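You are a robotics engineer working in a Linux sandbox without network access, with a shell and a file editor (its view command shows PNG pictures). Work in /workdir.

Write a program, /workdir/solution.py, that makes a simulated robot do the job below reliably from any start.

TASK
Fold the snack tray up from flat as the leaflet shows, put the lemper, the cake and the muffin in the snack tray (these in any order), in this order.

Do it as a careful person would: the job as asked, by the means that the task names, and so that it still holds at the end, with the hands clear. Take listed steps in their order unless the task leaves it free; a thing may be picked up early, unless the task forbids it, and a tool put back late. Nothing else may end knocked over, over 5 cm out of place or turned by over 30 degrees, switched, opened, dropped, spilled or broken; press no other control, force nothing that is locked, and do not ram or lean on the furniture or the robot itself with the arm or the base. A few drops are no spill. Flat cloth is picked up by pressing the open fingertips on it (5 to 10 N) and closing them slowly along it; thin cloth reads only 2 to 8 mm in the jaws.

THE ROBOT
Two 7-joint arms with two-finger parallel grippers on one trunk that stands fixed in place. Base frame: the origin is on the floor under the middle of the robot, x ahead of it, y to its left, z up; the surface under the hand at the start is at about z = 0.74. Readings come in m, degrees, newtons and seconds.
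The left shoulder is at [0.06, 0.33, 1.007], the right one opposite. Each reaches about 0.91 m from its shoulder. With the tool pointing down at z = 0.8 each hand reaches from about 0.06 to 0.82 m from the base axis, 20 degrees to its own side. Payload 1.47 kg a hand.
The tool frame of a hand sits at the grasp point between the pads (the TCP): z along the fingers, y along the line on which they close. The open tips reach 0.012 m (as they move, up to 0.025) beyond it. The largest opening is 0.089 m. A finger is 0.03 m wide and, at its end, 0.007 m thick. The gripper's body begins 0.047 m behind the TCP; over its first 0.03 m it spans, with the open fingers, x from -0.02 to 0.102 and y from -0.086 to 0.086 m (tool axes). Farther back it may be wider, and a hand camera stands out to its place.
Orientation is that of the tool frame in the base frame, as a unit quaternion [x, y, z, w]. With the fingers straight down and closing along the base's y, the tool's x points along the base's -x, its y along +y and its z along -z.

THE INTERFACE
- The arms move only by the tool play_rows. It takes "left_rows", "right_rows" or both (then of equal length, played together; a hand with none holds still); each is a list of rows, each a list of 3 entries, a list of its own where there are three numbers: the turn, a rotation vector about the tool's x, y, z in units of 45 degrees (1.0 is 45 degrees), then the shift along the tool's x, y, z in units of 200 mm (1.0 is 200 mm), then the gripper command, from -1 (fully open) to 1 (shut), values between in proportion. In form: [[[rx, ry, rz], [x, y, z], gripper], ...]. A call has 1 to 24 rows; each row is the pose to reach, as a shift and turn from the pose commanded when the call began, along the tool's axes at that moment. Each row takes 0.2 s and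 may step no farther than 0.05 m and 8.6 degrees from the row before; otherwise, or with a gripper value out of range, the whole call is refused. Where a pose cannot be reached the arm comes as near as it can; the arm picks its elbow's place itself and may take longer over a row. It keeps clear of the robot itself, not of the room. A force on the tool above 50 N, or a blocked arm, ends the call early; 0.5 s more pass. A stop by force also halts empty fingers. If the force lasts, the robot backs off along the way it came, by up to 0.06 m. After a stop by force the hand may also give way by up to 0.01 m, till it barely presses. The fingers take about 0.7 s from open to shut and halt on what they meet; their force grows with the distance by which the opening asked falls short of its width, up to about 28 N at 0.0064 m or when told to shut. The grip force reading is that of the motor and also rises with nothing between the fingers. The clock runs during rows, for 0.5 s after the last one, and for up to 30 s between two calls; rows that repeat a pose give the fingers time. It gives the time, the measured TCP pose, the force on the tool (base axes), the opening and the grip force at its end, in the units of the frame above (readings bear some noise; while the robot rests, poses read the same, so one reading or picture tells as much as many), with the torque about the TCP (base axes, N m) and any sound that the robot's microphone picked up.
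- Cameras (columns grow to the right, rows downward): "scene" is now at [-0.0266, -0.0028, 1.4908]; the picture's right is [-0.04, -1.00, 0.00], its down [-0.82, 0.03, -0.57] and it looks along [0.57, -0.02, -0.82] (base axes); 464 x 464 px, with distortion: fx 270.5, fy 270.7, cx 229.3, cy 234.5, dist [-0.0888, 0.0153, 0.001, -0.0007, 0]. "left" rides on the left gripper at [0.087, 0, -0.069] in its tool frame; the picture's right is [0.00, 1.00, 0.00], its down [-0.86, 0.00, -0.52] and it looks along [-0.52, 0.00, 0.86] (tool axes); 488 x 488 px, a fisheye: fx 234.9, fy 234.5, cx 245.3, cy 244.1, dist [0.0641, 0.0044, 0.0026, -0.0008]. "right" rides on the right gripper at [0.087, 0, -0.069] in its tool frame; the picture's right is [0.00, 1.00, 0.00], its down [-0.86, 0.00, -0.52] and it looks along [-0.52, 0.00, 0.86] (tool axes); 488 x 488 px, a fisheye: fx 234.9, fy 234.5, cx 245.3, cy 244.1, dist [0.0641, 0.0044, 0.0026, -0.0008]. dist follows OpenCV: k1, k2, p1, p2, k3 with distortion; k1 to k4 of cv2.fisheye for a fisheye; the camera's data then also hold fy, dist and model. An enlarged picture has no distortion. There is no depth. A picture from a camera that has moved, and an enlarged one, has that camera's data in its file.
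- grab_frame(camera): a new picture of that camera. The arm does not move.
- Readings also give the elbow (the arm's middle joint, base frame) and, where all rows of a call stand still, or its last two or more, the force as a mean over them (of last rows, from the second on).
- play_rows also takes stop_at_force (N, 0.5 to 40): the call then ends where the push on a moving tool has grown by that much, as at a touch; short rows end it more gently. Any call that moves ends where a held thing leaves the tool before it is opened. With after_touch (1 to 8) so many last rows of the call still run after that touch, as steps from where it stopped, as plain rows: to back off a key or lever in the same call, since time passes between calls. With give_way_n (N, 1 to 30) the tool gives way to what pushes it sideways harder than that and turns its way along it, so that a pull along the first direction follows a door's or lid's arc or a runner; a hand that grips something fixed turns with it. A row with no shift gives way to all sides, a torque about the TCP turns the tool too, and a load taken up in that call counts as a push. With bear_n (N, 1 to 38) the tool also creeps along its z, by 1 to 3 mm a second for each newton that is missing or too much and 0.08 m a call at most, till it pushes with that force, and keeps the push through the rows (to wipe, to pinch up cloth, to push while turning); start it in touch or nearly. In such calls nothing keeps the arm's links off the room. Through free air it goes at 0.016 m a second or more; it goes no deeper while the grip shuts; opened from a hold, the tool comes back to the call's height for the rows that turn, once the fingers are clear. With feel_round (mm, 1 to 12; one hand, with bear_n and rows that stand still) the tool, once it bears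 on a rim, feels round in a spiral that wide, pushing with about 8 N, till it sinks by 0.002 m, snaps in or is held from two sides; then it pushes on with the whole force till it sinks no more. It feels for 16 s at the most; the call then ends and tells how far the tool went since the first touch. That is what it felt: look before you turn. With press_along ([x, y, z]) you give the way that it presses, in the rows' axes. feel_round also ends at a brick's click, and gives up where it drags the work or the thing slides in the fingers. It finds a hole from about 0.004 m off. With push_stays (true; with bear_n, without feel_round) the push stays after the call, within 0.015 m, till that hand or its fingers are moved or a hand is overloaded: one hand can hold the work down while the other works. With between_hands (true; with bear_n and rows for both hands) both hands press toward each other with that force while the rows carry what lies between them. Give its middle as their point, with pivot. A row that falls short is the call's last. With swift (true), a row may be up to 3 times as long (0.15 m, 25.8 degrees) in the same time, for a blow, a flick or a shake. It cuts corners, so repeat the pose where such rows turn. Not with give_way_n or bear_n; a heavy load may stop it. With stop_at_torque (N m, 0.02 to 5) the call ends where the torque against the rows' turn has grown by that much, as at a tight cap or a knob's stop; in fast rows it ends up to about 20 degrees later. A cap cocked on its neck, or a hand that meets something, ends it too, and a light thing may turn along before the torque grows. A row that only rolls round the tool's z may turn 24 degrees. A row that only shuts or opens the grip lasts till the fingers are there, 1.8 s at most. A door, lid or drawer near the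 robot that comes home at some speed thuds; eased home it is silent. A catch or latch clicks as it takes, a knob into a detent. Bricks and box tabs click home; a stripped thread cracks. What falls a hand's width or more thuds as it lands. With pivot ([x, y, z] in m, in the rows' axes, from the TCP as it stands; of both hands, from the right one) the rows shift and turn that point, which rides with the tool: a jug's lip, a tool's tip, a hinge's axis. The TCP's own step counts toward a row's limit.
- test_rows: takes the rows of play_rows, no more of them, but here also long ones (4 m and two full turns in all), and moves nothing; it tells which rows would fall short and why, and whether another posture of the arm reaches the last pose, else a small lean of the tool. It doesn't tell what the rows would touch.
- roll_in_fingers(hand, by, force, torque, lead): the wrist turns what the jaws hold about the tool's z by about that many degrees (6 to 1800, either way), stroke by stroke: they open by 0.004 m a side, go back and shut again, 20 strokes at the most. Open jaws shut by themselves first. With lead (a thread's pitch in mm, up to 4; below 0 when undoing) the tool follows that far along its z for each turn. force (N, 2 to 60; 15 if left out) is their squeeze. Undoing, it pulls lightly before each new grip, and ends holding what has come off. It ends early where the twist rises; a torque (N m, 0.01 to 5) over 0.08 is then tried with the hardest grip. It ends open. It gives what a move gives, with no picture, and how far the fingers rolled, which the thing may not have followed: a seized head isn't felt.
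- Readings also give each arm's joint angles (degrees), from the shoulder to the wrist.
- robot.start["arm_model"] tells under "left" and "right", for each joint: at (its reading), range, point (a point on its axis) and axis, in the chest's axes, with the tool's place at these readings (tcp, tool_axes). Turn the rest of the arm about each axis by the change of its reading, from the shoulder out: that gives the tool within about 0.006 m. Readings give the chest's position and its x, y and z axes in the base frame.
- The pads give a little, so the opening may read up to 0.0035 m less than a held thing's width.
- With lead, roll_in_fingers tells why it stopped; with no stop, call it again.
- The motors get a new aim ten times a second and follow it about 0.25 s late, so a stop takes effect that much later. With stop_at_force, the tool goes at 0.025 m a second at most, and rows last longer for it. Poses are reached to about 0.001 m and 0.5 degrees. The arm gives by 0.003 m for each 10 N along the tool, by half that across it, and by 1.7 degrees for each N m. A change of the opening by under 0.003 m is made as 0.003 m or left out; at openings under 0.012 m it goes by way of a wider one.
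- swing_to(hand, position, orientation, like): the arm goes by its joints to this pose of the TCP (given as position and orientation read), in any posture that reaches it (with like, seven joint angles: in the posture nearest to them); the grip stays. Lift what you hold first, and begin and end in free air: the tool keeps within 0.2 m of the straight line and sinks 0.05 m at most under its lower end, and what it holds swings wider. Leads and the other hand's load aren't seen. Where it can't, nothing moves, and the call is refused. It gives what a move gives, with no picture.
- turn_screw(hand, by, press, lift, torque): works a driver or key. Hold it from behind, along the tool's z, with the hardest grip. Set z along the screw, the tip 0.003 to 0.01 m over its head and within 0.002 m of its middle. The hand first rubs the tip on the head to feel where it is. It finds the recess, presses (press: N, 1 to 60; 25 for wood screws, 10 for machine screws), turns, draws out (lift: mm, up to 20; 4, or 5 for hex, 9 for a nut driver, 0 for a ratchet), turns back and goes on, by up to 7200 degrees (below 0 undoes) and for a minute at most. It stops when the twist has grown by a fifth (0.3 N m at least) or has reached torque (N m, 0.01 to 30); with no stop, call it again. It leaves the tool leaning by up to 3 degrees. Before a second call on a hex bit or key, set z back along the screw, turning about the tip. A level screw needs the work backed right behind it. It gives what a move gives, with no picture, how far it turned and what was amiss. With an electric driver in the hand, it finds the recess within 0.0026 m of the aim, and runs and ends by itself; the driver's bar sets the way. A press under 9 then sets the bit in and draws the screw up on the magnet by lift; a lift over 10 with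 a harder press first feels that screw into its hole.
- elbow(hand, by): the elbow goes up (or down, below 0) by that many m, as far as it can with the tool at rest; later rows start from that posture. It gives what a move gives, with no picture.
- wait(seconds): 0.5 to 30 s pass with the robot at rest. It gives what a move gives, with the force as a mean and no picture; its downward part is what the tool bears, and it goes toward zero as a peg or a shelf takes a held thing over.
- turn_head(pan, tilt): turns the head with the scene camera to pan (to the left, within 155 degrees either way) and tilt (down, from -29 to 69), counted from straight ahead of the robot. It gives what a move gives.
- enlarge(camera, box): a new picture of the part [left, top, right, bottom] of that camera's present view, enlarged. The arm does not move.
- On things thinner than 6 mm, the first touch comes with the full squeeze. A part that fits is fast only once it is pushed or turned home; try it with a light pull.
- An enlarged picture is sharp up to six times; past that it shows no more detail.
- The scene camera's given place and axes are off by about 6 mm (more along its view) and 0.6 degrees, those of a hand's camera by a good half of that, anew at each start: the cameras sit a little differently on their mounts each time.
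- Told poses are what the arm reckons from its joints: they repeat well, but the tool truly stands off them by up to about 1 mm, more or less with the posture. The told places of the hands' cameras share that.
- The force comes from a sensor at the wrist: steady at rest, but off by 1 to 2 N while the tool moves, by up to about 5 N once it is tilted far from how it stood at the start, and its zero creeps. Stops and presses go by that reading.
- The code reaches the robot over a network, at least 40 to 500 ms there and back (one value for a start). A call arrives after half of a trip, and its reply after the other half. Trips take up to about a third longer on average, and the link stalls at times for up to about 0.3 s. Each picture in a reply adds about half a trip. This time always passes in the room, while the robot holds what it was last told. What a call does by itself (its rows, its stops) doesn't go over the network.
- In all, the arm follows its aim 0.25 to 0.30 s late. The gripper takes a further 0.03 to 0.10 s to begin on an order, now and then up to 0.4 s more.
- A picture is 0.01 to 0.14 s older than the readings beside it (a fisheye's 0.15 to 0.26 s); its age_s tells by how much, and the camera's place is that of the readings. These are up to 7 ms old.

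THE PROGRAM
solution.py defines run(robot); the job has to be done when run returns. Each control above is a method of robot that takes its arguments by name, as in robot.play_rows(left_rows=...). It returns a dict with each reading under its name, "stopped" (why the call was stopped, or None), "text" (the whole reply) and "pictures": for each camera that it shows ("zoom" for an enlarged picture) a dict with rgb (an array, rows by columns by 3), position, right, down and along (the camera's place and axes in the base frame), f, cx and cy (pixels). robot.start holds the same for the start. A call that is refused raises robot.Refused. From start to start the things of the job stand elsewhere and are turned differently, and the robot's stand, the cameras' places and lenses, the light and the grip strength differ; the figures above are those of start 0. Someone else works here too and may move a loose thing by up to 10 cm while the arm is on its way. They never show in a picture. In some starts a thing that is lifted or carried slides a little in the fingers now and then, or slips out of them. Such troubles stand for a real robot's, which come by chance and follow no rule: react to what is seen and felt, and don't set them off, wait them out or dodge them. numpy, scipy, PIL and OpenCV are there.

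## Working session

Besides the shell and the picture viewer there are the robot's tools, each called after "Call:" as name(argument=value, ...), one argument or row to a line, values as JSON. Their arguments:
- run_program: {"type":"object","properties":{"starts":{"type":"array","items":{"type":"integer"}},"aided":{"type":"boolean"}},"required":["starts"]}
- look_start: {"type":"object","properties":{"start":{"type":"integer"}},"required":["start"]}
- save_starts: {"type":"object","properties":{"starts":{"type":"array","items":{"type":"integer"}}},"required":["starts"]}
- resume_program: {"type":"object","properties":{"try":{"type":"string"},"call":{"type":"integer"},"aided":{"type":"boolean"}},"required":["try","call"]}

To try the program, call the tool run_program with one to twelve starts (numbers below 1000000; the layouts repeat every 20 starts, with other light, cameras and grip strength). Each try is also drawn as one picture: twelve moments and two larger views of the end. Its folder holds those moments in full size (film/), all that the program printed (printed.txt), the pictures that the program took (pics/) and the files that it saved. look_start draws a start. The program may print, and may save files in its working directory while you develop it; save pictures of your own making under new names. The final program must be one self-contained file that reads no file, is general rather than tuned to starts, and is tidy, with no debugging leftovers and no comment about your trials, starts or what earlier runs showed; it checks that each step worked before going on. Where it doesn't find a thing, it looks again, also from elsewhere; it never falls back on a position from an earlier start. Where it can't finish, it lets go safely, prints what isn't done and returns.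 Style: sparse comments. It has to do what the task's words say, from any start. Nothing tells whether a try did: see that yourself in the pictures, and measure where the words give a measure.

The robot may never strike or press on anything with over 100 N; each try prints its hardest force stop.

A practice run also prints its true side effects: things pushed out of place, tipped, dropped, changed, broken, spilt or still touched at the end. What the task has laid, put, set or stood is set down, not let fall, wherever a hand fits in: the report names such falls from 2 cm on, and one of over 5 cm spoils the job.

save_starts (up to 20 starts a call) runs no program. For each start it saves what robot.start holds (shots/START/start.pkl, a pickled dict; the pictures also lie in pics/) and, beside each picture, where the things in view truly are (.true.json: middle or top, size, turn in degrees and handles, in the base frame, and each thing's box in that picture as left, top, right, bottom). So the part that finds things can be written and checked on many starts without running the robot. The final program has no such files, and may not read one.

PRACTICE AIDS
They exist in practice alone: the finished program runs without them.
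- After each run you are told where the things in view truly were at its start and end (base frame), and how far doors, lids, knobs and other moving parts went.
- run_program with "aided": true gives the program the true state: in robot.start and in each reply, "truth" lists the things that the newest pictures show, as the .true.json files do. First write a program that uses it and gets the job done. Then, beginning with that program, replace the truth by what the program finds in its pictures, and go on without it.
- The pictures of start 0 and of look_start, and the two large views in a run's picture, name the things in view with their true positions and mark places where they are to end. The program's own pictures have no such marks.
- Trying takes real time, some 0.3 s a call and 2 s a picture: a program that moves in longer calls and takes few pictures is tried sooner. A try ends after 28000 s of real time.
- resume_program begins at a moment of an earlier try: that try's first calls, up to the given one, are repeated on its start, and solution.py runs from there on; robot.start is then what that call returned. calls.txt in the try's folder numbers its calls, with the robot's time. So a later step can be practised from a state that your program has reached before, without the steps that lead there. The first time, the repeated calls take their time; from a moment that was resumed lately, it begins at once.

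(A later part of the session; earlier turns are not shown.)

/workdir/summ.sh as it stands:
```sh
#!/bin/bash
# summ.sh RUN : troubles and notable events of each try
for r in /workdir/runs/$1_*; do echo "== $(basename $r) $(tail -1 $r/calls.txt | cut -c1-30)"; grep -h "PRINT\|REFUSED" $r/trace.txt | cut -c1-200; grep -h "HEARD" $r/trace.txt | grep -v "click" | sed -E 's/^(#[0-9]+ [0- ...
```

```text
truly, parts that move: snack tray front wall turns from 90 (shut) to 0 (open) degrees: -0 at the start, -0 to 161.1 on the way, 89.4 at the end; snack tray back wall turns from 90 (shut) to 0 (open) degrees: -0 at the start, -0 to 161.5 on the way, 89.4 at the end; snack tray left outer wall turns from 90 (shut) to 0 (open) degrees: 0 at the start, 0 to 90.4 on the way, 89.4 at the end; snack tray left front ear turns from 90 (shut) to 0 (open) degrees: -0 at the start, -78.9 to 157.2 on the way, 89.5 at the end; snack tray right outer wall turns from 90 (shut) to 0 (open) degrees: 0 at the start, 0 to 90.5 on the way, 89.4 at the end; snack tray right front ear turns from 90 (shut) to 0 (open) degrees: 0 at the start, -78.9 to 156.6 on the way, 89.5 at the end; snack tray left wall top turns from 90 (shut) to 0 (open) degrees: -0 at the start, -0 to 98.4 on the way, 82.2 at the end; snack tray left back ear turns from 90 (shut) to 0 (open) degrees: 0 at the start, -78.9 to 157.9 on the way, 89.5 at the end
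The tray is folded and the snacks are in it.

start 38: the program ran to its end; ended at 723 s after 367 calls; force stops 0; side effects: none; picture: runs/065_start38/film.png
truly, at the start (base frame, m): snack tray middle [0.427, 0.116, 0.741], turned 94.0 degrees; lemper middle [0.517, -0.145, 0.766], turned -60.0 degrees; snack tray inside top [0.423, 0.115, 0.743], turned 94.0 degrees; cake middle [0.558, -0.211, 0.765], turned -145.0 degrees; muffin middle [0.599, -0.276, 0.767], turned -148.0 degrees; snack tray front wall middle [0.507, 0.121, 0.741], turned to -0.0 degrees (shut 90.0, open 0.0); snack tray right outer wall middle [0.418, 0.238, 0.741], turned to 0.0 degrees (shut 90.0, open 0.0); snack tray back wall middle [0.347, 0.11, 0.741], turned to -0.0 degrees (shut 90.0, open 0.0); snack tray right front ear middle [0.498, 0.24, 0.741], turned to 0.0 degrees (shut 90.0, open 0.0); snack tray right wall top middle [0.416, 0.265, 0.741], turned to -0.0 degrees (shut 90.0, open 0.0); snack tray right back ear middle [0.339, 0.229, 0.741], turned to -0.0 degrees (shut 90.0, open 0.0); snack tray right inner wall middle [0.414, 0.292, 0.741], turned to -0.0 degrees (shut 90.0, open 0.0); snack tray left outer wall middle [0.436, -0.007, 0.741], turned to 0.0 degrees (shut 90.0, open 0.0); cake board middle [0.558, -0.211, 0.744], turned -148.0 degrees; snack tray left inner wall middle [0.439, -0.061, 0.741], turned to -0.0 degrees (shut 90.0, open 0.0); snack tray left front ear middle [0.514, 0.002, 0.741], turned to -0.0 degrees (shut 90.0, open 0.0)
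truly, at the end (base frame, m): snack tray middle [0.428, 0.135, 0.741], turned 91.0 degrees; lemper middle [0.426, 0.181, 0.76], turned 1.0 degrees; snack tray inside top [0.424, 0.135, 0.743], turned 91.0 degrees; cake middle [0.425, 0.126, 0.759], turned -179.0 degrees; muffin middle [0.429, 0.082, 0.761], turned -102.0 degrees; snack tray right wall top middle [0.426, 0.23, 0.79], turned to 86.2 degrees (shut 90.0, open 0.0); snack tray left wall top middle [0.43, 0.039, 0.79], turned to 80.6 degrees (shut 90.0, open 0.0); snack tray right outer wall middle [0.426, 0.233, 0.766], turned to 89.4 degrees (shut 90.0, open 0.0); snack tray left outer wall middle [0.43, 0.036, 0.766], turned to 89.5 degrees (shut 90.0, open 0.0); snack tray right inner wall middle [0.426, 0.226, 0.766], turned to 92.9 degrees (shut 90.0, open 0.0); snack tray left inner wall middle [0.43, 0.043, 0.767], turned to 98.5 degrees (shut 90.0, open 0.0); snack tray left front ear middle [0.462, 0.04, 0.765], turned to 89.5 degrees (shut 90.0, open 0.0); cake board middle [0.558, -0.211, 0.744], turned -148.0 degrees; snack tray back wall middle [0.371, 0.134, 0.766], turned to 89.4 degrees (shut 90.0, open 0.0); snack tray front wall middle [0.485, 0.136, 0.766], turned to 89.4 degrees (shut 90.0, open 0.0); tray leaflet middle [0.723, 0.221, 0.873], turned -103.0 degrees
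truly, parts that move: snack tray front wall turns from 90 (shut) to 0 (open) degrees: -0 at the start, -0 to 161.1 on the way, 89.4 at the end; snack tray right outer wall turns from 90 (shut) to 0 (open) degrees: 0 at the start, 0 to 90.4 on the way, 89.4 at the end; snack tray back wall turns from 90 (shut) to 0 (open) degrees: -0 at the start, -0 to 161.4 on the way, 89.4 at the end; snack tray right front ear turns from 90 (shut) to 0 (open) degrees: 0 at the start, -78.9 to 154.8 on the way, 89.5 at the end; snack tray right wall top turns from 90 (shut) to 0 (open) degrees: -0 at the start, -0 to 99.3 on the way, 86.2 at the end; snack tray right back ear turns from 90 (shut) to 0 (open) degrees: -0 at the start, -78.9 to 159 on the way, 89.5 at the end; snack tray right inner wall turns from 90 (shut) to 0 (open) degrees: -0 at the start, -0 to 109.8 on the way, 92.9 at the end; snack tray left outer wall turns from 90 (shut) to 0 (open) degrees: 0 at the start, 0 to 90.6 on the way, 89.5 at the end
The tray is folded and the snacks are in it.

start 39: the program ran to its end; ended at 854 s after 433 calls; force stops 1, the hardest at 50 N; side effects: none; picture: runs/065_start39/film.png
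truly, at the start (base frame, m): snack tray middle [0.466, 0.257, 0.741], turned -61.0 degrees; lemper middle [0.403, -0.128, 0.766], turned 59.0 degrees; snack tray inside top [0.469, 0.259, 0.743], turned -61.0 degrees; cake middle [0.442, -0.061, 0.765], turned -26.0 degrees; muffin middle [0.48, 0.006, 0.767], turned -29.0 degrees; cake board middle [0.442, -0.061, 0.744], turned -29.0 degrees; snack tray front wall middle [0.395, 0.218, 0.741], turned to -0.0 degrees (shut 90.0, open 0.0); snack tray right front ear middle [0.455, 0.114, 0.741], turned to 0.0 degrees (shut 90.0, open 0.0); snack tray left front ear middle [0.338, 0.323, 0.741], turned to -0.0 degrees (shut 90.0, open 0.0); snack tray right inner wall middle [0.552, 0.103, 0.741], turned to -0.0 degrees (shut 90.0, open 0.0); snack tray left outer wall middle [0.406, 0.364, 0.741], turned to 0.0 degrees (shut 90.0, open 0.0); snack tray right wall top middle [0.539, 0.126, 0.741], turned to -0.0 degrees (shut 90.0, open 0.0); snack tray back wall middle [0.536, 0.297, 0.741], turned to -0.0 degrees (shut 90.0, open 0.0); snack tray right outer wall middle [0.525, 0.15, 0.741], turned to 0.0 degrees (shut 90.0, open 0.0); snack tray left wall top middle [0.393, 0.388, 0.741], turned to -0.0 degrees (shut 90.0, open 0.0); snack tray left inner wall middle [0.38, 0.412, 0.741], turned to -0.0 degrees (shut 90.0, open 0.0)
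truly, at the end (base frame, m): snack tray middle [0.394, 0.198, 0.741], turned -78.0 degrees; lemper middle [0.386, 0.243, 0.76], turned -168.0 degrees; snack tray inside top [0.398, 0.199, 0.743], turned -78.0 degrees; cake middle [0.393, 0.188, 0.759], turned 13.0 degrees; muffin middle [0.406, 0.147, 0.761], turned -17.0 degrees; cake board middle [0.442, -0.061, 0.744], turned -29.0 degrees; snack tray right wall top middle [0.414, 0.105, 0.79], turned to 82.0 degrees (shut 90.0, open 0.0); snack tray right front ear middle [0.382, 0.099, 0.764], turned to 89.5 degrees (shut 90.0, open 0.0); snack tray left wall top middle [0.374, 0.292, 0.79], turned to 83.0 degrees (shut 90.0, open 0.0); snack tray right outer wall middle [0.414, 0.102, 0.766], turned to 89.4 degrees (shut 90.0, open 0.0); snack tray right inner wall middle [0.413, 0.109, 0.767], turned to 97.0 degrees (shut 90.0, open 0.0); snack tray left back ear middle [0.406, 0.298, 0.764], turned to 89.5 degrees (shut 90.0, open 0.0); snack tray left outer wall middle [0.374, 0.295, 0.766], turned to 89.4 degrees (shut 90.0, open 0.0); snack tray left inner wall middle [0.375, 0.288, 0.767], turned to 96.1 degrees (shut 90.0, open 0.0); snack tray left front ear middle [0.343, 0.285, 0.764], turned to 89.5 degrees (shut 90.0, open 0.0); snack tray front wall middle [0.338, 0.187, 0.766], turned to 89.4 degrees (shut 90.0, open 0.0)
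truly, parts that move: snack tray front wall turns from 90 (shut) to 0 (open) degrees: -0 at the start, -0 to 161.5 on the way, 89.4 at the end; snack tray right front ear turns from 90 (shut) to 0 (open) degrees: 0 at the start, -78.9 to 156.5 on the way, 89.5 at the end; snack tray left front ear turns from 90 (shut) to 0 (open) degrees: -0 at the start, -78.9 to 156.9 on the way, 89.5 at the end; snack tray right inner wall turns from 90 (shut) to 0 (open) degrees: -0 at the start, -0 to 109.6 on the way, 97 at the end; snack tray left outer wall turns from 90 (shut) to 0 (open) degrees: 0 at the start, 0 to 90.5 on the way, 89.4 at the end; snack tray right wall top turns from 90 (shut) to 0 (open) degrees: -0 at the start, -0 to 92.9 on the way, 82 at the end; snack tray back wall turns from 90 (shut) to 0 (open) degrees: -0 at the start, -0 to 161.1 on the way, 89.4 at the end; snack tray right outer wall turns from 90 (shut) to 0 (open) degrees: 0 at the start, 0 to 89.9 on the way, 89.4 at the end
The tray is folded and the snacks are in it.

start 40: the program ran to its end; ended at 726 s after 373 calls; force stops 1, the hardest at 50 N; side effects: none; picture: runs/065_start40/film.png
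truly, at the start (base frame, m): snack tray middle [0.48, 0.072, 0.741], turned 112.0 degrees; lemper middle [0.573, -0.264, 0.766], turned 174.0 degrees; snack tray inside top [0.477, 0.071, 0.743], turned 112.0 degrees; cake middle [0.495, -0.259, 0.765], turned 89.0 degrees; muffin middle [0.418, -0.253, 0.767], turned 86.0 degrees; snack tray back wall middle [0.406, 0.041, 0.741], turned to -0.0 degrees (shut 90.0, open 0.0); snack tray right outer wall middle [0.434, 0.186, 0.741], turned to 0.0 degrees (shut 90.0, open 0.0); snack tray front wall middle [0.555, 0.103, 0.741], turned to -0.0 degrees (shut 90.0, open 0.0); snack tray right back ear middle [0.361, 0.152, 0.741], turned to -0.0 degrees (shut 90.0, open 0.0); snack tray right wall top middle [0.423, 0.211, 0.741], turned to -0.0 degrees (shut 90.0, open 0.0); snack tray right front ear middle [0.508, 0.213, 0.741], turned to 0.0 degrees (shut 90.0, open 0.0); snack tray right inner wall middle [0.413, 0.236, 0.741], turned to -0.0 degrees (shut 90.0, open 0.0); snack tray left outer wall middle [0.527, -0.041, 0.741], turned to 0.0 degrees (shut 90.0, open 0.0); snack tray left back ear middle [0.453, -0.068, 0.741], turned to 0.0 degrees (shut 90.0, open 0.0); snack tray left front ear middle [0.599, -0.008, 0.741], turned to -0.0 degrees (shut 90.0, open 0.0); cake board middle [0.495, -0.259, 0.744], turned 86.0 degrees
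truly, at the end (base frame, m): snack tray middle [0.468, 0.088, 0.741], turned 92.0 degrees; lemper middle [0.468, 0.13, 0.76], turned -178.0 degrees; snack tray inside top [0.464, 0.088, 0.743], turned 92.0 degrees; cake middle [0.467, 0.078, 0.759], turned 2.0 degrees; muffin middle [0.471, 0.037, 0.761], turned 118.0 degrees; cake board middle [0.495, -0.259, 0.744], turned 86.0 degrees; snack tray right wall top middle [0.465, 0.183, 0.79], turned to 81.1 degrees (shut 90.0, open 0.0); snack tray left wall top middle [0.471, -0.007, 0.79], turned to 84.1 degrees (shut 90.0, open 0.0); snack tray left back ear middle [0.439, -0.008, 0.764], turned to 89.5 degrees (shut 90.0, open 0.0); snack tray right outer wall middle [0.465, 0.187, 0.766], turned to 89.5 degrees (shut 90.0, open 0.0); snack tray left outer wall middle [0.471, -0.01, 0.766], turned to 89.4 degrees (shut 90.0, open 0.0); snack tray right inner wall middle [0.465, 0.179, 0.767], turned to 98.0 degrees (shut 90.0, open 0.0); snack tray left inner wall middle [0.471, -0.003, 0.767], turned to 95.0 degrees (shut 90.0, open 0.0); snack tray back wall middle [0.411, 0.086, 0.766], turned to 89.4 degrees (shut 90.0, open 0.0); snack tray front wall middle [0.525, 0.09, 0.766], turned to 89.4 degrees (shut 90.0, open 0.0); sieve disc middle [0.545, -0.485, 0.75], turned -90.0 degrees
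truly, parts that move: snack tray back wall turns from 90 (shut) to 0 (open) degrees: -0 at the start, -0 to 161.5 on the way, 89.4 at the end; snack tray right outer wall turns from 90 (shut) to 0 (open) degrees: 0 at the start, 0 to 90.6 on the way, 89.5 at the end; snack tray front wall turns from 90 (shut) to 0 (open) degrees: -0 at the start, -0 to 161.1 on the way, 89.4 at the end; snack tray right back ear turns from 90 (shut) to 0 (open) degrees: -0 at the start, -78.9 to 157.1 on the way, 89.5 at the end; snack tray right wall top turns from 90 (shut) to 0 (open) degrees: -0 at the start, -0 to 81.1 on the way, 81.1 at the end; snack tray right front ear turns from 90 (shut) to 0 (open) degrees: 0 at the start, -78.9 to 156.8 on the way, 89.5 at the end; snack tray right inner wall turns from 90 (shut) to 0 (open) degrees: -0 at the start, -0 to 124.2 on the way, 98 at the end; snack tray left outer wall turns from 90 (shut) to 0 (open) degrees: 0 at the start, 0 to 90 on the way, 89.4 at the end
The tray is folded and the snacks are in it.

start 41: the program ran to its end; ended at 777 s after 395 calls; force stops 0; side effects: none; picture: runs/065_start41/film.png
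truly, at the start (base frame, m): snack tray middle [0.442, 0.268, 0.741], turned -75.0 degrees; lemper middle [0.334, -0.109, 0.766], turned 10.0 degrees; snack tray inside top [0.446, 0.269, 0.743], turned -75.0 degrees; cake middle [0.41, -0.092, 0.765], turned -75.0 degrees; muffin middle [0.485, -0.076, 0.767], turned -78.0 degrees; snack tray back wall middle [0.52, 0.288, 0.741], turned to -0.0 degrees (shut 90.0, open 0.0); snack tray front wall middle [0.364, 0.247, 0.741], turned to -0.0 degrees (shut 90.0, open 0.0); snack tray left outer wall middle [0.411, 0.386, 0.741], turned to 0.0 degrees (shut 90.0, open 0.0); cake board middle [0.41, -0.092, 0.744], turned -78.0 degrees; snack tray left back ear middle [0.488, 0.403, 0.741], turned to 0.0 degrees (shut 90.0, open 0.0); snack tray left wall top middle [0.404, 0.413, 0.741], turned to -0.0 degrees (shut 90.0, open 0.0); snack tray right outer wall middle [0.473, 0.149, 0.741], turned to 0.0 degrees (shut 90.0, open 0.0); snack tray left front ear middle [0.335, 0.363, 0.741], turned to -0.0 degrees (shut 90.0, open 0.0); snack tray right back ear middle [0.549, 0.172, 0.741], turned to -0.0 degrees (shut 90.0, open 0.0); tray leaflet middle [0.657, 0.426, 0.873], turned -85.0 degrees; snack tray right front ear middle [0.395, 0.132, 0.741], turned to 0.0 degrees (shut 90.0, open 0.0)
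truly, at the end (base frame, m): snack tray middle [0.429, 0.168, 0.741], turned -84.0 degrees; lemper middle [0.424, 0.211, 0.76], turned 6.0 degrees; snack tray inside top [0.433, 0.168, 0.743], turned -84.0 degrees; cake middle [0.426, 0.159, 0.759], turned -174.0 degrees; muffin middle [0.434, 0.114, 0.761], turned -58.0 degrees; cake board middle [0.41, -0.092, 0.744], turned -78.0 degrees; snack tray left wall top middle [0.419, 0.262, 0.79], turned to 90.0 degrees (shut 90.0, open 0.0); snack tray right wall top middle [0.438, 0.073, 0.79], turned to 85.8 degrees (shut 90.0, open 0.0); snack tray right front ear middle [0.406, 0.07, 0.764], turned to 89.5 degrees (shut 90.0, open 0.0); snack tray left outer wall middle [0.419, 0.266, 0.766], turned to 89.4 degrees (shut 90.0, open 0.0); snack tray right outer wall middle [0.438, 0.07, 0.766], turned to 89.4 degrees (shut 90.0, open 0.0); snack tray left inner wall middle [0.419, 0.259, 0.766], turned to 89.2 degrees (shut 90.0, open 0.0); snack tray right inner wall middle [0.438, 0.077, 0.766], turned to 93.4 degrees (shut 90.0, open 0.0); tray leaflet middle [0.657, 0.426, 0.873], turned -85.0 degrees; snack tray front wall middle [0.372, 0.162, 0.766], turned to 89.4 degrees (shut 90.0, open 0.0); snack tray back wall middle [0.485, 0.173, 0.766], turned to 89.4 degrees (shut 90.0, open 0.0)
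truly, parts that move: snack tray back wall turns from 90 (shut) to 0 (open) degrees: -0 at the start, -0 to 161.1 on the way, 89.4 at the end; snack tray front wall turns from 90 (shut) to 0 (open) degrees: -0 at the start, -0 to 161.4 on the way, 89.4 at the end; snack tray left outer wall turns from 90 (shut) to 0 (open) degrees: 0 at the start, 0 to 90.4 on the way, 89.4 at the end; snack tray left back ear turns from 90 (shut) to 0 (open) degrees: 0 at the start, -78.9 to 154.1 on the way, 89.5 at the end; snack tray left wall top turns from 90 (shut) to 0 (open) degrees: -0 at the start, -0 to 99.3 on the way, 90 at the end; snack tray right outer wall turns from 90 (shut) to 0 (open) degrees: 0 at the start, 0 to 90.5 on the way, 89.4 at the end; snack tray left front ear turns from 90 (shut) to 0 (open) degrees: -0 at the start, -78.9 to 159.8 on the way, 89.5 at the end; snack tray right back ear turns from 90 (shut) to 0 (open) degrees: -0 at the start, -78.9 to 156.3 on the way, 89.5 at the end
The tray is folded and the snacks are in it.

start 42: the program ran to its end; ended at 887 s after 414 calls; force stops 0; side effects: none; picture: runs/065_start42/film.png
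truly, at the start (base frame, m): snack tray middle [0.448, 0.285, 0.741], turned -84.0 degrees; lemper middle [0.508, 0.004, 0.766], turned -138.0 degrees; snack tray inside top [0.452, 0.285, 0.743], turned -84.0 degrees; cake middle [0.452, -0.05, 0.765], turned 137.0 degrees; muffin middle [0.396, -0.103, 0.767], turned 134.0 degrees; cake board middle [0.452, -0.05, 0.744], turned 134.0 degrees; sieve disc middle [0.545, -0.285, 0.75], turned -90.0 degrees; snack tray right inner wall middle [0.466, 0.109, 0.741], turned to -0.0 degrees (shut 90.0, open 0.0); snack tray front wall middle [0.368, 0.277, 0.741], turned to -0.0 degrees (shut 90.0, open 0.0); snack tray right wall top middle [0.463, 0.136, 0.741], turned to -0.0 degrees (shut 90.0, open 0.0); snack tray left front ear middle [0.357, 0.396, 0.741], turned to -0.0 degrees (shut 90.0, open 0.0); snack tray right front ear middle [0.381, 0.158, 0.741], turned to 0.0 degrees (shut 90.0, open 0.0); snack tray left outer wall middle [0.435, 0.407, 0.741], turned to 0.0 degrees (shut 90.0, open 0.0); pulp bag middle [0.685, -0.285, 0.772], turned -90.0 degrees; snack tray right outer wall middle [0.461, 0.163, 0.741], turned to 0.0 degrees (shut 90.0, open 0.0); snack tray back wall middle [0.528, 0.293, 0.741], turned to -0.0 degrees (shut 90.0, open 0.0)
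truly, at the end (base frame, m): snack tray middle [0.387, 0.199, 0.741], turned -78.0 degrees; lemper middle [0.379, 0.242, 0.76], turned 12.0 degrees; snack tray inside top [0.391, 0.199, 0.743], turned -78.0 degrees; cake middle [0.388, 0.189, 0.759], turned -168.0 degrees; muffin middle [0.4, 0.146, 0.761], turned 159.0 degrees; cake board middle [0.452, -0.05, 0.744], turned 134.0 degrees; snack tray right wall top middle [0.407, 0.105, 0.79], turned to 82.0 degrees (shut 90.0, open 0.0); snack tray left wall top middle [0.368, 0.292, 0.79], turned to 85.4 degrees (shut 90.0, open 0.0); snack tray right outer wall middle [0.408, 0.102, 0.766], turned to 89.4 degrees (shut 90.0, open 0.0); snack tray left back ear middle [0.399, 0.298, 0.764], turned to 89.5 degrees (shut 90.0, open 0.0); snack tray left outer wall middle [0.367, 0.295, 0.766], turned to 89.4 degrees (shut 90.0, open 0.0); snack tray right inner wall middle [0.406, 0.109, 0.767], turned to 97.1 degrees (shut 90.0, open 0.0); snack tray left inner wall middle [0.368, 0.288, 0.767], turned to 93.7 degrees (shut 90.0, open 0.0); snack tray left front ear middle [0.336, 0.285, 0.764], turned to 89.5 degrees (shut 90.0, open 0.0); snack tray front wall middle [0.332, 0.187, 0.766], turned to 89.4 degrees (shut 90.0, open 0.0); snack tray back wall middle [0.443, 0.21, 0.766], turned to 89.4 degrees (shut 90.0, open 0.0)
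truly, parts that move: snack tray right inner wall turns from 90 (shut) to 0 (open) degrees: -0 at the start, -0 to 109.6 on the way, 97.1 at the end; snack tray front wall turns from 90 (shut) to 0 (open) degrees: -0 at the start, -0 to 161.5 on the way, 89.4 at the end; snack tray right wall top turns from 90 (shut) to 0 (open) degrees: -0 at the start, -0 to 95.4 on the way, 82 at the end; snack tray left front ear turns from 90 (shut) to 0 (open) degrees: -0 at the start, -78.9 to 157.2 on the way, 89.5 at the end; snack tray right front ear turns from 90 (shut) to 0 (open) degrees: 0 at the start, -78.9 to 158.1 on the way, 89.5 at the end; snack tray left outer wall turns from 90 (shut) to 0 (open) degrees: 0 at the start, 0 to 90.5 on the way, 89.4 at the end; snack tray right outer wall turns from 90 (shut) to 0 (open) degrees: 0 at the start, 0 to 90 on the way, 89.4 at the end; snack tray back wall turns from 90 (shut) to 0 (open) degrees: -0 at the start, -0 to 161.1 on the way, 89.4 at the end
The tray is folded and the snacks are in it.

start 43: the program ran to its end; ended at 734 s after 403 calls; force stops 1, the hardest at 50 N; side effects: none; picture: runs/065_start43/film.png
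truly, at the start (base frame, m): snack tray middle [0.452, 0.145, 0.741], turned -63.0 degrees; lemper middle [0.375, -0.201, 0.766], turned 24.0 degrees; snack tray inside top [0.455, 0.146, 0.743], turned -63.0 degrees; cake middle [0.445, -0.166, 0.765], turned -61.0 degrees; muffin middle [0.514, -0.132, 0.767], turned -64.0 degrees; snack tray left outer wall middle [0.396, 0.253, 0.741], turned to 0.0 degrees (shut 90.0, open 0.0); snack tray front wall middle [0.38, 0.108, 0.741], turned to -0.0 degrees (shut 90.0, open 0.0); snack tray left wall top middle [0.383, 0.278, 0.741], turned to -0.0 degrees (shut 90.0, open 0.0); snack tray left front ear middle [0.327, 0.214, 0.741], turned to -0.0 degrees (shut 90.0, open 0.0); snack tray back wall middle [0.523, 0.182, 0.741], turned to -0.0 degrees (shut 90.0, open 0.0); snack tray left back ear middle [0.467, 0.287, 0.741], turned to 0.0 degrees (shut 90.0, open 0.0); cake board middle [0.445, -0.166, 0.744], turned -64.0 degrees; snack tray left inner wall middle [0.371, 0.302, 0.741], turned to -0.0 degrees (shut 90.0, open 0.0); snack tray right outer wall middle [0.508, 0.036, 0.741], turned to 0.0 degrees (shut 90.0, open 0.0); snack tray right front ear middle [0.436, 0.002, 0.741], turned to 0.0 degrees (shut 90.0, open 0.0); snack tray right back ear middle [0.577, 0.075, 0.741], turned to -0.0 degrees (shut 90.0, open 0.0)
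truly, at the end (base frame, m): snack tray middle [0.438, 0.169, 0.741], turned -85.0 degrees; lemper middle [0.433, 0.214, 0.76], turned -175.0 degrees; snack tray inside top [0.442, 0.17, 0.743], turned -85.0 degrees; cake middle [0.435, 0.16, 0.759], turned 5.0 degrees; muffin middle [0.442, 0.118, 0.761], turned -29.0 degrees; cake board middle [0.445, -0.166, 0.744], turned -64.0 degrees; snack tray left wall top middle [0.429, 0.264, 0.79], turned to 85.5 degrees (shut 90.0, open 0.0); snack tray right wall top middle [0.446, 0.075, 0.79], turned to 84.6 degrees (shut 90.0, open 0.0); snack tray left outer wall middle [0.429, 0.268, 0.766], turned to 89.4 degrees (shut 90.0, open 0.0); snack tray right front ear middle [0.414, 0.072, 0.764], turned to 89.5 degrees (shut 90.0, open 0.0); snack tray left inner wall middle [0.429, 0.26, 0.766], turned to 93.6 degrees (shut 90.0, open 0.0); snack tray right outer wall middle [0.447, 0.071, 0.766], turned to 89.4 degrees (shut 90.0, open 0.0); snack tray right inner wall middle [0.446, 0.078, 0.767], turned to 94.5 degrees (shut 90.0, open 0.0); snack tray front wall middle [0.381, 0.164, 0.766], turned to 89.4 degrees (shut 90.0, open 0.0); snack tray back wall middle [0.494, 0.175, 0.766], turned to 89.4 degrees (shut 90.0, open 0.0); sieve disc middle [0.545, -0.385, 0.75], turned -90.0 degrees
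truly, parts that move: snack tray left outer wall turns from 90 (shut) to 0 (open) degrees: 0 at the start, 0 to 90.5 on the way, 89.4 at the end; snack tray front wall turns from 90 (shut) to 0 (open) degrees: -0 at the start, -0 to 161.5 on the way, 89.4 at the end; snack tray left wall top turns from 90 (shut) to 0 (open) degrees: -0 at the start, -0 to 99.6 on the way, 85.5 at the end; snack tray left front ear turns from 90 (shut) to 0 (open) degrees: -0 at the start, -78.9 to 157.9 on the way, 89.5 at the end; snack tray back wall turns from 90 (shut) to 0 (open) degrees: -0 at the start, -0 to 161.1 on the way, 89.4 at the end; snack tray left back ear turns from 90 (shut) to 0 (open) degrees: 0 at the start, -78.9 to 157.6 on the way, 89.5 at the end; snack tray left inner wall turns from 90 (shut) to 0 (open) degrees: -0 at the start, -0 to 110.1 on the way, 93.6 at the end; snack tray right outer wall turns from 90 (shut) to 0 (open) degrees: 0 at the start, 0 to 90 on the way, 89.4 at the end
The tray is folded and the snacks are in it.
```

```bash
cd /workdir && ls && ./summ.sh 065; wc -l src/*.py
```

```text
build.sh
dist.py
e.py
ed.py
full.py
k2.py
kin.py
lib.py
mont.py
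p.py
pics
runs
shots
slip.py
solution.py
src
start0
summ.sh
t.py
t2.py
tools.py
tr.sh
trs.sh
v
vt.py
== 065_start31 395 760.0 s play_rows
  PRINT The tray is folded and the snacks are in it.
#201 399.4 work.fold_end.close_on_wall == 065_start32 437 892.9 s play_rows
  PRINT Trouble with the near wall: the wall does not stand.
  PRINT The tray is folded and the snacks are in it.
#245 519.7 work.fold_end.close_on_wall #364 750.8 work.fill._fill.fill.transfer.pick == 065_start33 360 700.1 s play_rows
  PRINT The tray is folded and the snacks are in it.
#249 494.6 work.last_end.fold_end.close_on_wall == 065_start35 410 750.1 s play_rows
  PRINT Trying again: the lemper is not between the fingers.
  PRINT The tray is folded and the snacks are in it.
#280 527.4 work.last_end.fold_end.close_on_wall == 065_start36 391 855.4 s play_rows
  PRINT The tray is folded and the snacks are in it.
#197 446.6 work.fold_end.close_on_wall #279 621.9 work.last_end.fold_end.close_on_wall == 065_start37 364 759.2 s play_rows
  PRINT The tray is folded and the snacks are in it.
#196 419.9 work.fold_end.close_on_wall #251 530.9 work.last_end.fold_end.close_on_wall #343 716.8 work.fill._fill.fill.transfer.pick == 065_start38 367 722.7 s play_rows
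  PRINT The tray is folded and the snacks are in it.
#252 507.7 work.last_end.fold_end.roll_end #254 513.0 work.last_end.fold_end.close_on_wall == 065_start39 433 854.3 s play_rows
  PRINT The tray is folded and the snacks are in it.
#206 424.0 work.fold_end.close_on_wall #359 716.7 work.fill._fill.fill.transfer.pick == 065_start40 373 726.2 s play_rows
  PRINT The tray is folded and the snacks are in it.
#253 503.9 work.last_end.fold_end.close_on_wall #326 639.0 work.fill._fill.fill.transfer.pick == 065_start41 395 776.6 s play_rows
  PRINT The tray is folded and the snacks are in it.
#280 564.5 work.last_end.fold_end.close_on_wall == 065_start42 414 886.6 s play_rows
  PRINT The tray is folded and the snacks are in it.
== 065_start43 403 734.1 s play_rows
  PRINT The tray is folded and the snacks are in it.
#208 392.3 work.fold_end.close_on_wall #291 541.1 work.last_end.fold_end.close_on_wall    82 src/a_base.py
  279 src/b_vision.py
  101 src/c_room.py
  214 src/d_arms.py
  171 src/e_tray.py
  271 src/f_fold.py
   94 src/g_snack.py
  218 src/h_fill.py
   62 src/i_run.py
  134 src/z_dev.py
 1626 total
```

```bash
cd /workdir && cat src/a_base.py src/d_arms.py src/i_run.py
```

```text
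"""Fold the snack tray up from its flat blank, then put the lemper, the cake and the muffin in it.

Tray axes: u runs along the tray toward the robot's left, v across it toward the robot.
"""
import re
from collections import namedtuple
from contextlib import suppress

import cv2
import numpy as np
from scipy.optimize import least_squares
from scipy.spatial.transform import Rotation as Rot

TABLE = 0.74
MM = 0.001
UP = np.array([0.0, 0.0, 1.0])
HANDS = ('left', 'right')
SIDE = {'left': 1, 'right': -1}
OTHER = {'left': 'right', 'right': 'left'}
SHOULDER = {hand: np.array([0.06, 0.33 * SIDE[hand], 1.007]) for hand in HANDS}
NEAR, FAR = 1, -1


class Trouble(Exception):
    """A step did not go as planned."""


class Jolt(Trouble):
    """The force on a hand passed the robot's limit, which takes off every push."""


def unit(v):
    v = np.asarray(v, float)
    return v / np.linalg.norm(v)


def heading(deg):
    return np.array([np.cos(np.radians(deg)), np.sin(np.radians(deg)), 0.0])


def bearing(v):
    return np.degrees(np.arctan2(v[1], v[0]))


def wrapped(deg):
    return (deg + 180) % 360 - 180


def polar(r, deg):
    return r * heading(deg)[:2]


def rotation(axis, deg):
    return Rot.from_rotvec(unit(axis) * deg, degrees=True).as_matrix()


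def angle_between(R, S):
    return np.degrees(Rot.from_matrix(R.T @ S).magnitude())


class Place:
    """Position and heading of a thing on the table; called with millimetres along its own axes."""

    def __init__(self, x, y, yaw):
        self.xyw = np.array([x, y, yaw], float)
        self.centre = np.array([x, y, TABLE])
        self.yaw, self.u, self.v = yaw, heading(yaw), heading(yaw + 90)

    def __call__(self, u, v, z=0.0):
        return self.centre + (self.u * u + self.v * v + UP * z) * MM

    def points(self, local):
        return self.centre + np.asarray(local) @ np.array([self.u, self.v, UP])[:np.shape(local)[-1]] * MM

    def local(self, p):
        return (np.asarray(p) - self.centre) @ np.array([self.u, self.v, UP]).T / MM

    def gap(self, other):
        """How far the middle or an end of the tray lies off its place in `other`, in metres."""
        return max(np.linalg.norm(self(u, 0) - other(u, 0)) for u in (-100, 100))


# ---------------------------------------------------------------- arms

Pose = namedtuple('Pose', 'p R width')
WIDEST = 0.089
CLEAR = TABLE + 0.11
# Joint angles for a hand that points down straight ahead of its shoulder.
ELBOW_UP = (0, 10, 0, 125, 0, 45, 0)
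ELBOW_OUT = (80, -30, -72, 130, -37, 58, 30)


def tip_reach(width):
    """How far the fingertips stand beyond the TCP at an opening."""
    return np.sqrt(0.055**2 - (0.491 * width - 0.0083)**2) - 0.0301


def upright(camera):
    """Fingers down, with the hand camera on the given side."""
    return np.column_stack([camera, np.cross(-UP, camera), -UP])


def leaning(R, toward, deg):
    return rotation(np.cross(UP, toward), deg) @ R


def at_tip(tip, R, width=0.0):
    return Pose(tip - R[:, 2] * tip_reach(width), R, width)


def shifted(pose, by):
    return pose._replace(p=pose.p + by)


def raised(pose, height):
    return shifted(pose, UP * max(height - pose.p[2], 0))


def within_reach(hand, tip, R):
    """R, leaned so that the wrist keeps a distance from the shoulder at which the arm moves freely."""
    away = (tip - R[:, 2] * 0.29 - SHOULDER[hand]) * (1, 1, 0)
    far = np.linalg.norm(away)
    return leaning(R, away, np.clip((np.clip(far, 0.3, 0.68) - far) / 0.005, -18, 18))


def twist(hand, pose):
    """How far the hand camera is turned from the side away from the shoulder."""
    return wrapped(bearing(pose.R[:, 0]) - bearing(pose.p - pose.R[:, 2] * 0.29 - SHOULDER[hand]))


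def twisted(hand, p, deg, width):
    return Pose(p, upright(heading(bearing(p - SHOULDER[hand]) + deg)), width)


def steps(start, poses, step=0.04):
    """Rows on straight lines from the start through the poses."""
    out = []
    for a, b in zip([start, *poses], poses):
        turn = Rot.from_matrix(a.R.T @ b.R).as_rotvec()
        n = int(max(np.linalg.norm(b.p - a.p) / step, np.degrees(np.linalg.norm(turn)) / 7.5) - 1e-6) + 1
        out += [Pose(a.p + (b.p - a.p) * k / n, a.R @ Rot.from_rotvec(turn * k / n).as_matrix(), b.width)
                for k in range(1, n + 1)]
    return out


def row(start, pose):
    turn = Rot.from_matrix(start.R.T @ pose.R).as_rotvec(degrees=True) / 45
    shift = start.R.T @ (pose.p - start.p) / 0.2
    return [turn.tolist(), shift.tolist(), float(np.clip(1 - 2 * pose.width / WIDEST, -1, 1))]


class Arms:
    """Both arms, with the pose that each was last told to take."""

    def __init__(self, robot):
        self.robot, self.reading = robot, robot.start
        self.aim = {hand: self.pose(hand) for hand in HANDS}
        self.middle, self.clicks, self.hold = 0.15, 0, None

    def call(self, name, **arguments):
        try:
            reply = getattr(self.robot, name)(**arguments)
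        except self.robot.Refused as refusal:
            raise Trouble(f'{name} was refused: {refusal}')
        if 'left_position' in reply:
            self.reading = reply
        self.clicks += str(reply.get('heard')).count('click')
        return reply

    def rest(self):
        """Let the arms settle; a hand that is free is then where it was told to be."""
        self.call('wait', seconds=0.5)
        for hand in HANDS:
            if np.linalg.norm(self.force(hand)) < 4:
                self.sync(hand)

    def picture(self, camera):
        self.rest()
        return self.call('grab_frame', camera=camera)['pictures'][camera]

    def pose(self, hand):
        position, orientation, width = (self.reading[f'{hand}_{name}'] for name in ('position', 'orientation', 'gripper_width'))
        return Pose(np.array(position), Rot.from_quat(orientation).as_matrix(), width)

    def tip(self, hand):
        pose = self.pose(hand)
        return pose.p + pose.R[:, 2] * tip_reach(pose.width)

    def force(self, hand):
        return np.array(self.reading[f'{hand}_force'])

    def sync(self, hand):
        self.aim[hand] = self.pose(hand)._replace(width=self.aim[hand].width)

    def play(self, plan, **options):
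        """Play a list of rows for each hand in the plan. True if a touch ended it."""
        count = max(map(len, plan.values()))
        plan = {hand: poses + poses[-1:] * (count - len(poses)) for hand, poses in plan.items()}
        for first in range(0, count, 24):
            part = {hand: poses[first:first + 24] for hand, poses in plan.items()}
            reply = self.call('play_rows', **options,
                              **{f'{hand}_rows': [row(self.aim[hand], p) for p in part[hand]] for hand in part})
            stop = reply['stopped'] or ''
            for hand, poses in part.items():
                short = f'{hand} hand out of reach' in reply['text']
                self.aim[hand] = poses[-1]
                if stop or short or 'bear_n' in options:
                    self.sync(hand)
                if short and not stop and np.linalg.norm(self.aim[hand].p - poses[-1].p) > 0.006:
                    raise Trouble(f'the {hand} arm fell short')
            if 'as was asked' in stop:
                return True
            renewed = self.hold and self.hold.hand not in plan and self.hold.renew()
            if 'left the tool' in stop or renewed and f'{self.hold.hand} hand' in stop:
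                at = re.search(r'row (\d+)', stop)
                rest = min(first + (int(at[1]) if at else 24), count) - 1
                return self.play({hand: steps(self.aim[hand], poses[rest:]) for hand, poses in plan.items()}, **options)
            if stop:
                raise (Jolt if 'passed its limit' in stop else Trouble)(stop)
        return False

    def move(self, hand, *poses, step=0.04, **options):
        return self.play({hand: steps(self.aim[hand], poses, step)}, **options)

    def grip(self, hand, width, rows=2):
        self.play({hand: [self.aim[hand]._replace(width=width)] * rows})

    def bear(self, hand, poses, force, along=-UP):
        """Play rows while pushing with a force, which stays on afterwards."""
        self.play({hand: poses}, bear_n=force, press_along=(self.aim[hand].R.T @ along).tolist(), push_stays=True)

    def lower(self, hand, pose, force=3):
        """Come down to a pose, gently at the end. True if something was touched on the way."""
        near = shifted(pose, UP * 0.014)
        rows = steps(self.aim[hand], [near], 0.005) if self.aim[hand].p[2] > near.p[2] else [self.aim[hand]]
        return self.play({hand: rows + steps(rows[-1], [pose], 0.0025)}, stop_at_force=force)

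    def land(self, hand, pose):
        """Come down till the fingers touch what is expected at that pose."""
        if not self.lower(hand, shifted(pose, -UP * 0.006)) or self.aim[hand].p[2] > pose.p[2] + 0.005:
            raise Trouble(f'the {hand} hand did not land where it should')

    def rise(self, hand, height=CLEAR):
        if self.aim[hand].p[2] < height - 0.02:
            self.move(hand, shifted(self.aim[hand], UP * 0.015), step=0.005)
            self.sync(hand)
            self.move(hand, raised(self.aim[hand], height))

    def back_off(self):
        """Let go and lift both hands, last the one that holds the work down."""
        self.call('wait', seconds=0.5)
        holder = self.hold.hand if self.hold else max(HANDS, key=lambda hand: self.force(hand)[2])
        for hand in (OTHER[holder], holder, OTHER[holder]):
            with suppress(Trouble):
                if hand == holder and self.hold:
                    self.hold.release()
                if self.pose(hand).p[2] < CLEAR + 0.03:
                    self.sync(hand)
                    if 0.004 < self.pose(hand).width < 0.025 and self.aim[hand].p[2] < CLEAR - 0.03:
                        self.grip(hand, 0.04, 3)
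                    self.aside(hand)

    def swing(self, hand, pose, elbow=ELBOW_UP):
        """Go by the joints, and end with the elbow in a given place."""
        joints = np.array(elbow, float)
        joints[[0, 6]] += -SIDE[hand] * bearing(pose.p - SHOULDER[hand]), SIDE[hand] * twist(hand, pose)
        reply = self.call('swing_to', hand=hand, position=pose.p.tolist(),
                          orientation=Rot.from_matrix(pose.R).as_quat().tolist(), like=joints.tolist())
        self.sync(hand)
        if reply['stopped']:
            raise Trouble(reply['stopped'])

    def aside(self, hand):
        """Withdraw to the hand's own side of the tray."""
        spot = np.array([0.38, self.middle + SIDE[hand] * 0.27, TABLE + 0.17])
        if np.linalg.norm(self.aim[hand].p - spot) > 0.03:
            self.rise(hand)
            aim = self.aim[hand]
            self.move(hand, twisted(hand, spot, np.clip(twist(hand, aim), -150, 150), aim.width))

    def turn_for(self, hand, pose, elbow=ELBOW_UP):
        """Set the wrist and the elbow for a pose, clear of the other hand."""
        self.aside(hand)
        self.swing(hand, twisted(hand, self.aim[hand].p, np.clip(twist(hand, pose), -150, 150), 0), elbow)

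    def travel(self, hand, pose, height=CLEAR):
        """Go to a pose over the top of what is on the table."""
        if abs(twist(hand, pose) - twist(hand, self.aim[hand])) > 50:
            self.turn_for(hand, pose)
        self.rise(hand, height)
        rows = steps(self.aim[hand], [raised(pose, height)])
        left = rows[-1].p[2] - pose.p[2]
        while left > 1e-4:
            left = max(left - np.clip(left * 0.4, 0.006, 0.03), 0)
            rows.append(shifted(pose, UP * left))
        self.play({hand: rows})
# ---------------------------------------------------------------- the job

def prepare(tray):
    """Find the tray; while it is flat, bring it where there is room and learn the cameras' mounts on it."""
    tray.survey()
    if not tray.angles:
        shift_blank(tray)
        if not tray.mounts:
            tray.calibrate()


def last_end(tray):
    if ('outer', 1) not in tray.angles:
        slide_tray(tray, LAST_END)
    fold_end(tray, 'left')


def fill(tray):
    slide_tray(tray, FILLING)
    Filler(tray).fill()


JOB = [
    ('the near wall', lambda tray: fold_wall(tray, NEAR)),
    ('the far wall', lambda tray: fold_wall(tray, FAR)),
    ('the left ears', lambda tray: fold_ears(tray, 'left')),
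    ('the right ears', lambda tray: fold_ears(tray, 'right')),
    ('the right end', lambda tray: fold_end(tray, 'right')),
    ('the left end', last_end),
    ('the snacks', fill),
]


def work(tray, job, located=False):
    """Do the steps in order, each with a few tries. Returns the names of those that are not done."""
    for number, (name, step) in enumerate(job):
        for _ in range(4):
            try:
                if not located:
                    tray.arms.back_off()
                    prepare(tray)
                    located = True
                step(tray)
                break
            except Trouble as trouble:
                print(f'Trouble with {name}: {trouble}.')
                located = False
        else:
            return [name for name, _ in job[number:]]
    return []


def run(robot):
    arms = Arms(robot)
    undone = work(Tray(arms), JOB)
    try:
        arms.back_off()
        for hand in HANDS:
            arms.aside(hand)
    except Trouble as trouble:
        print(f'The hands could not withdraw: {trouble}.')
    print('Not done: ' + ', '.join(undone) + '.' if undone else 'The tray is folded and the snacks are in it.')
```

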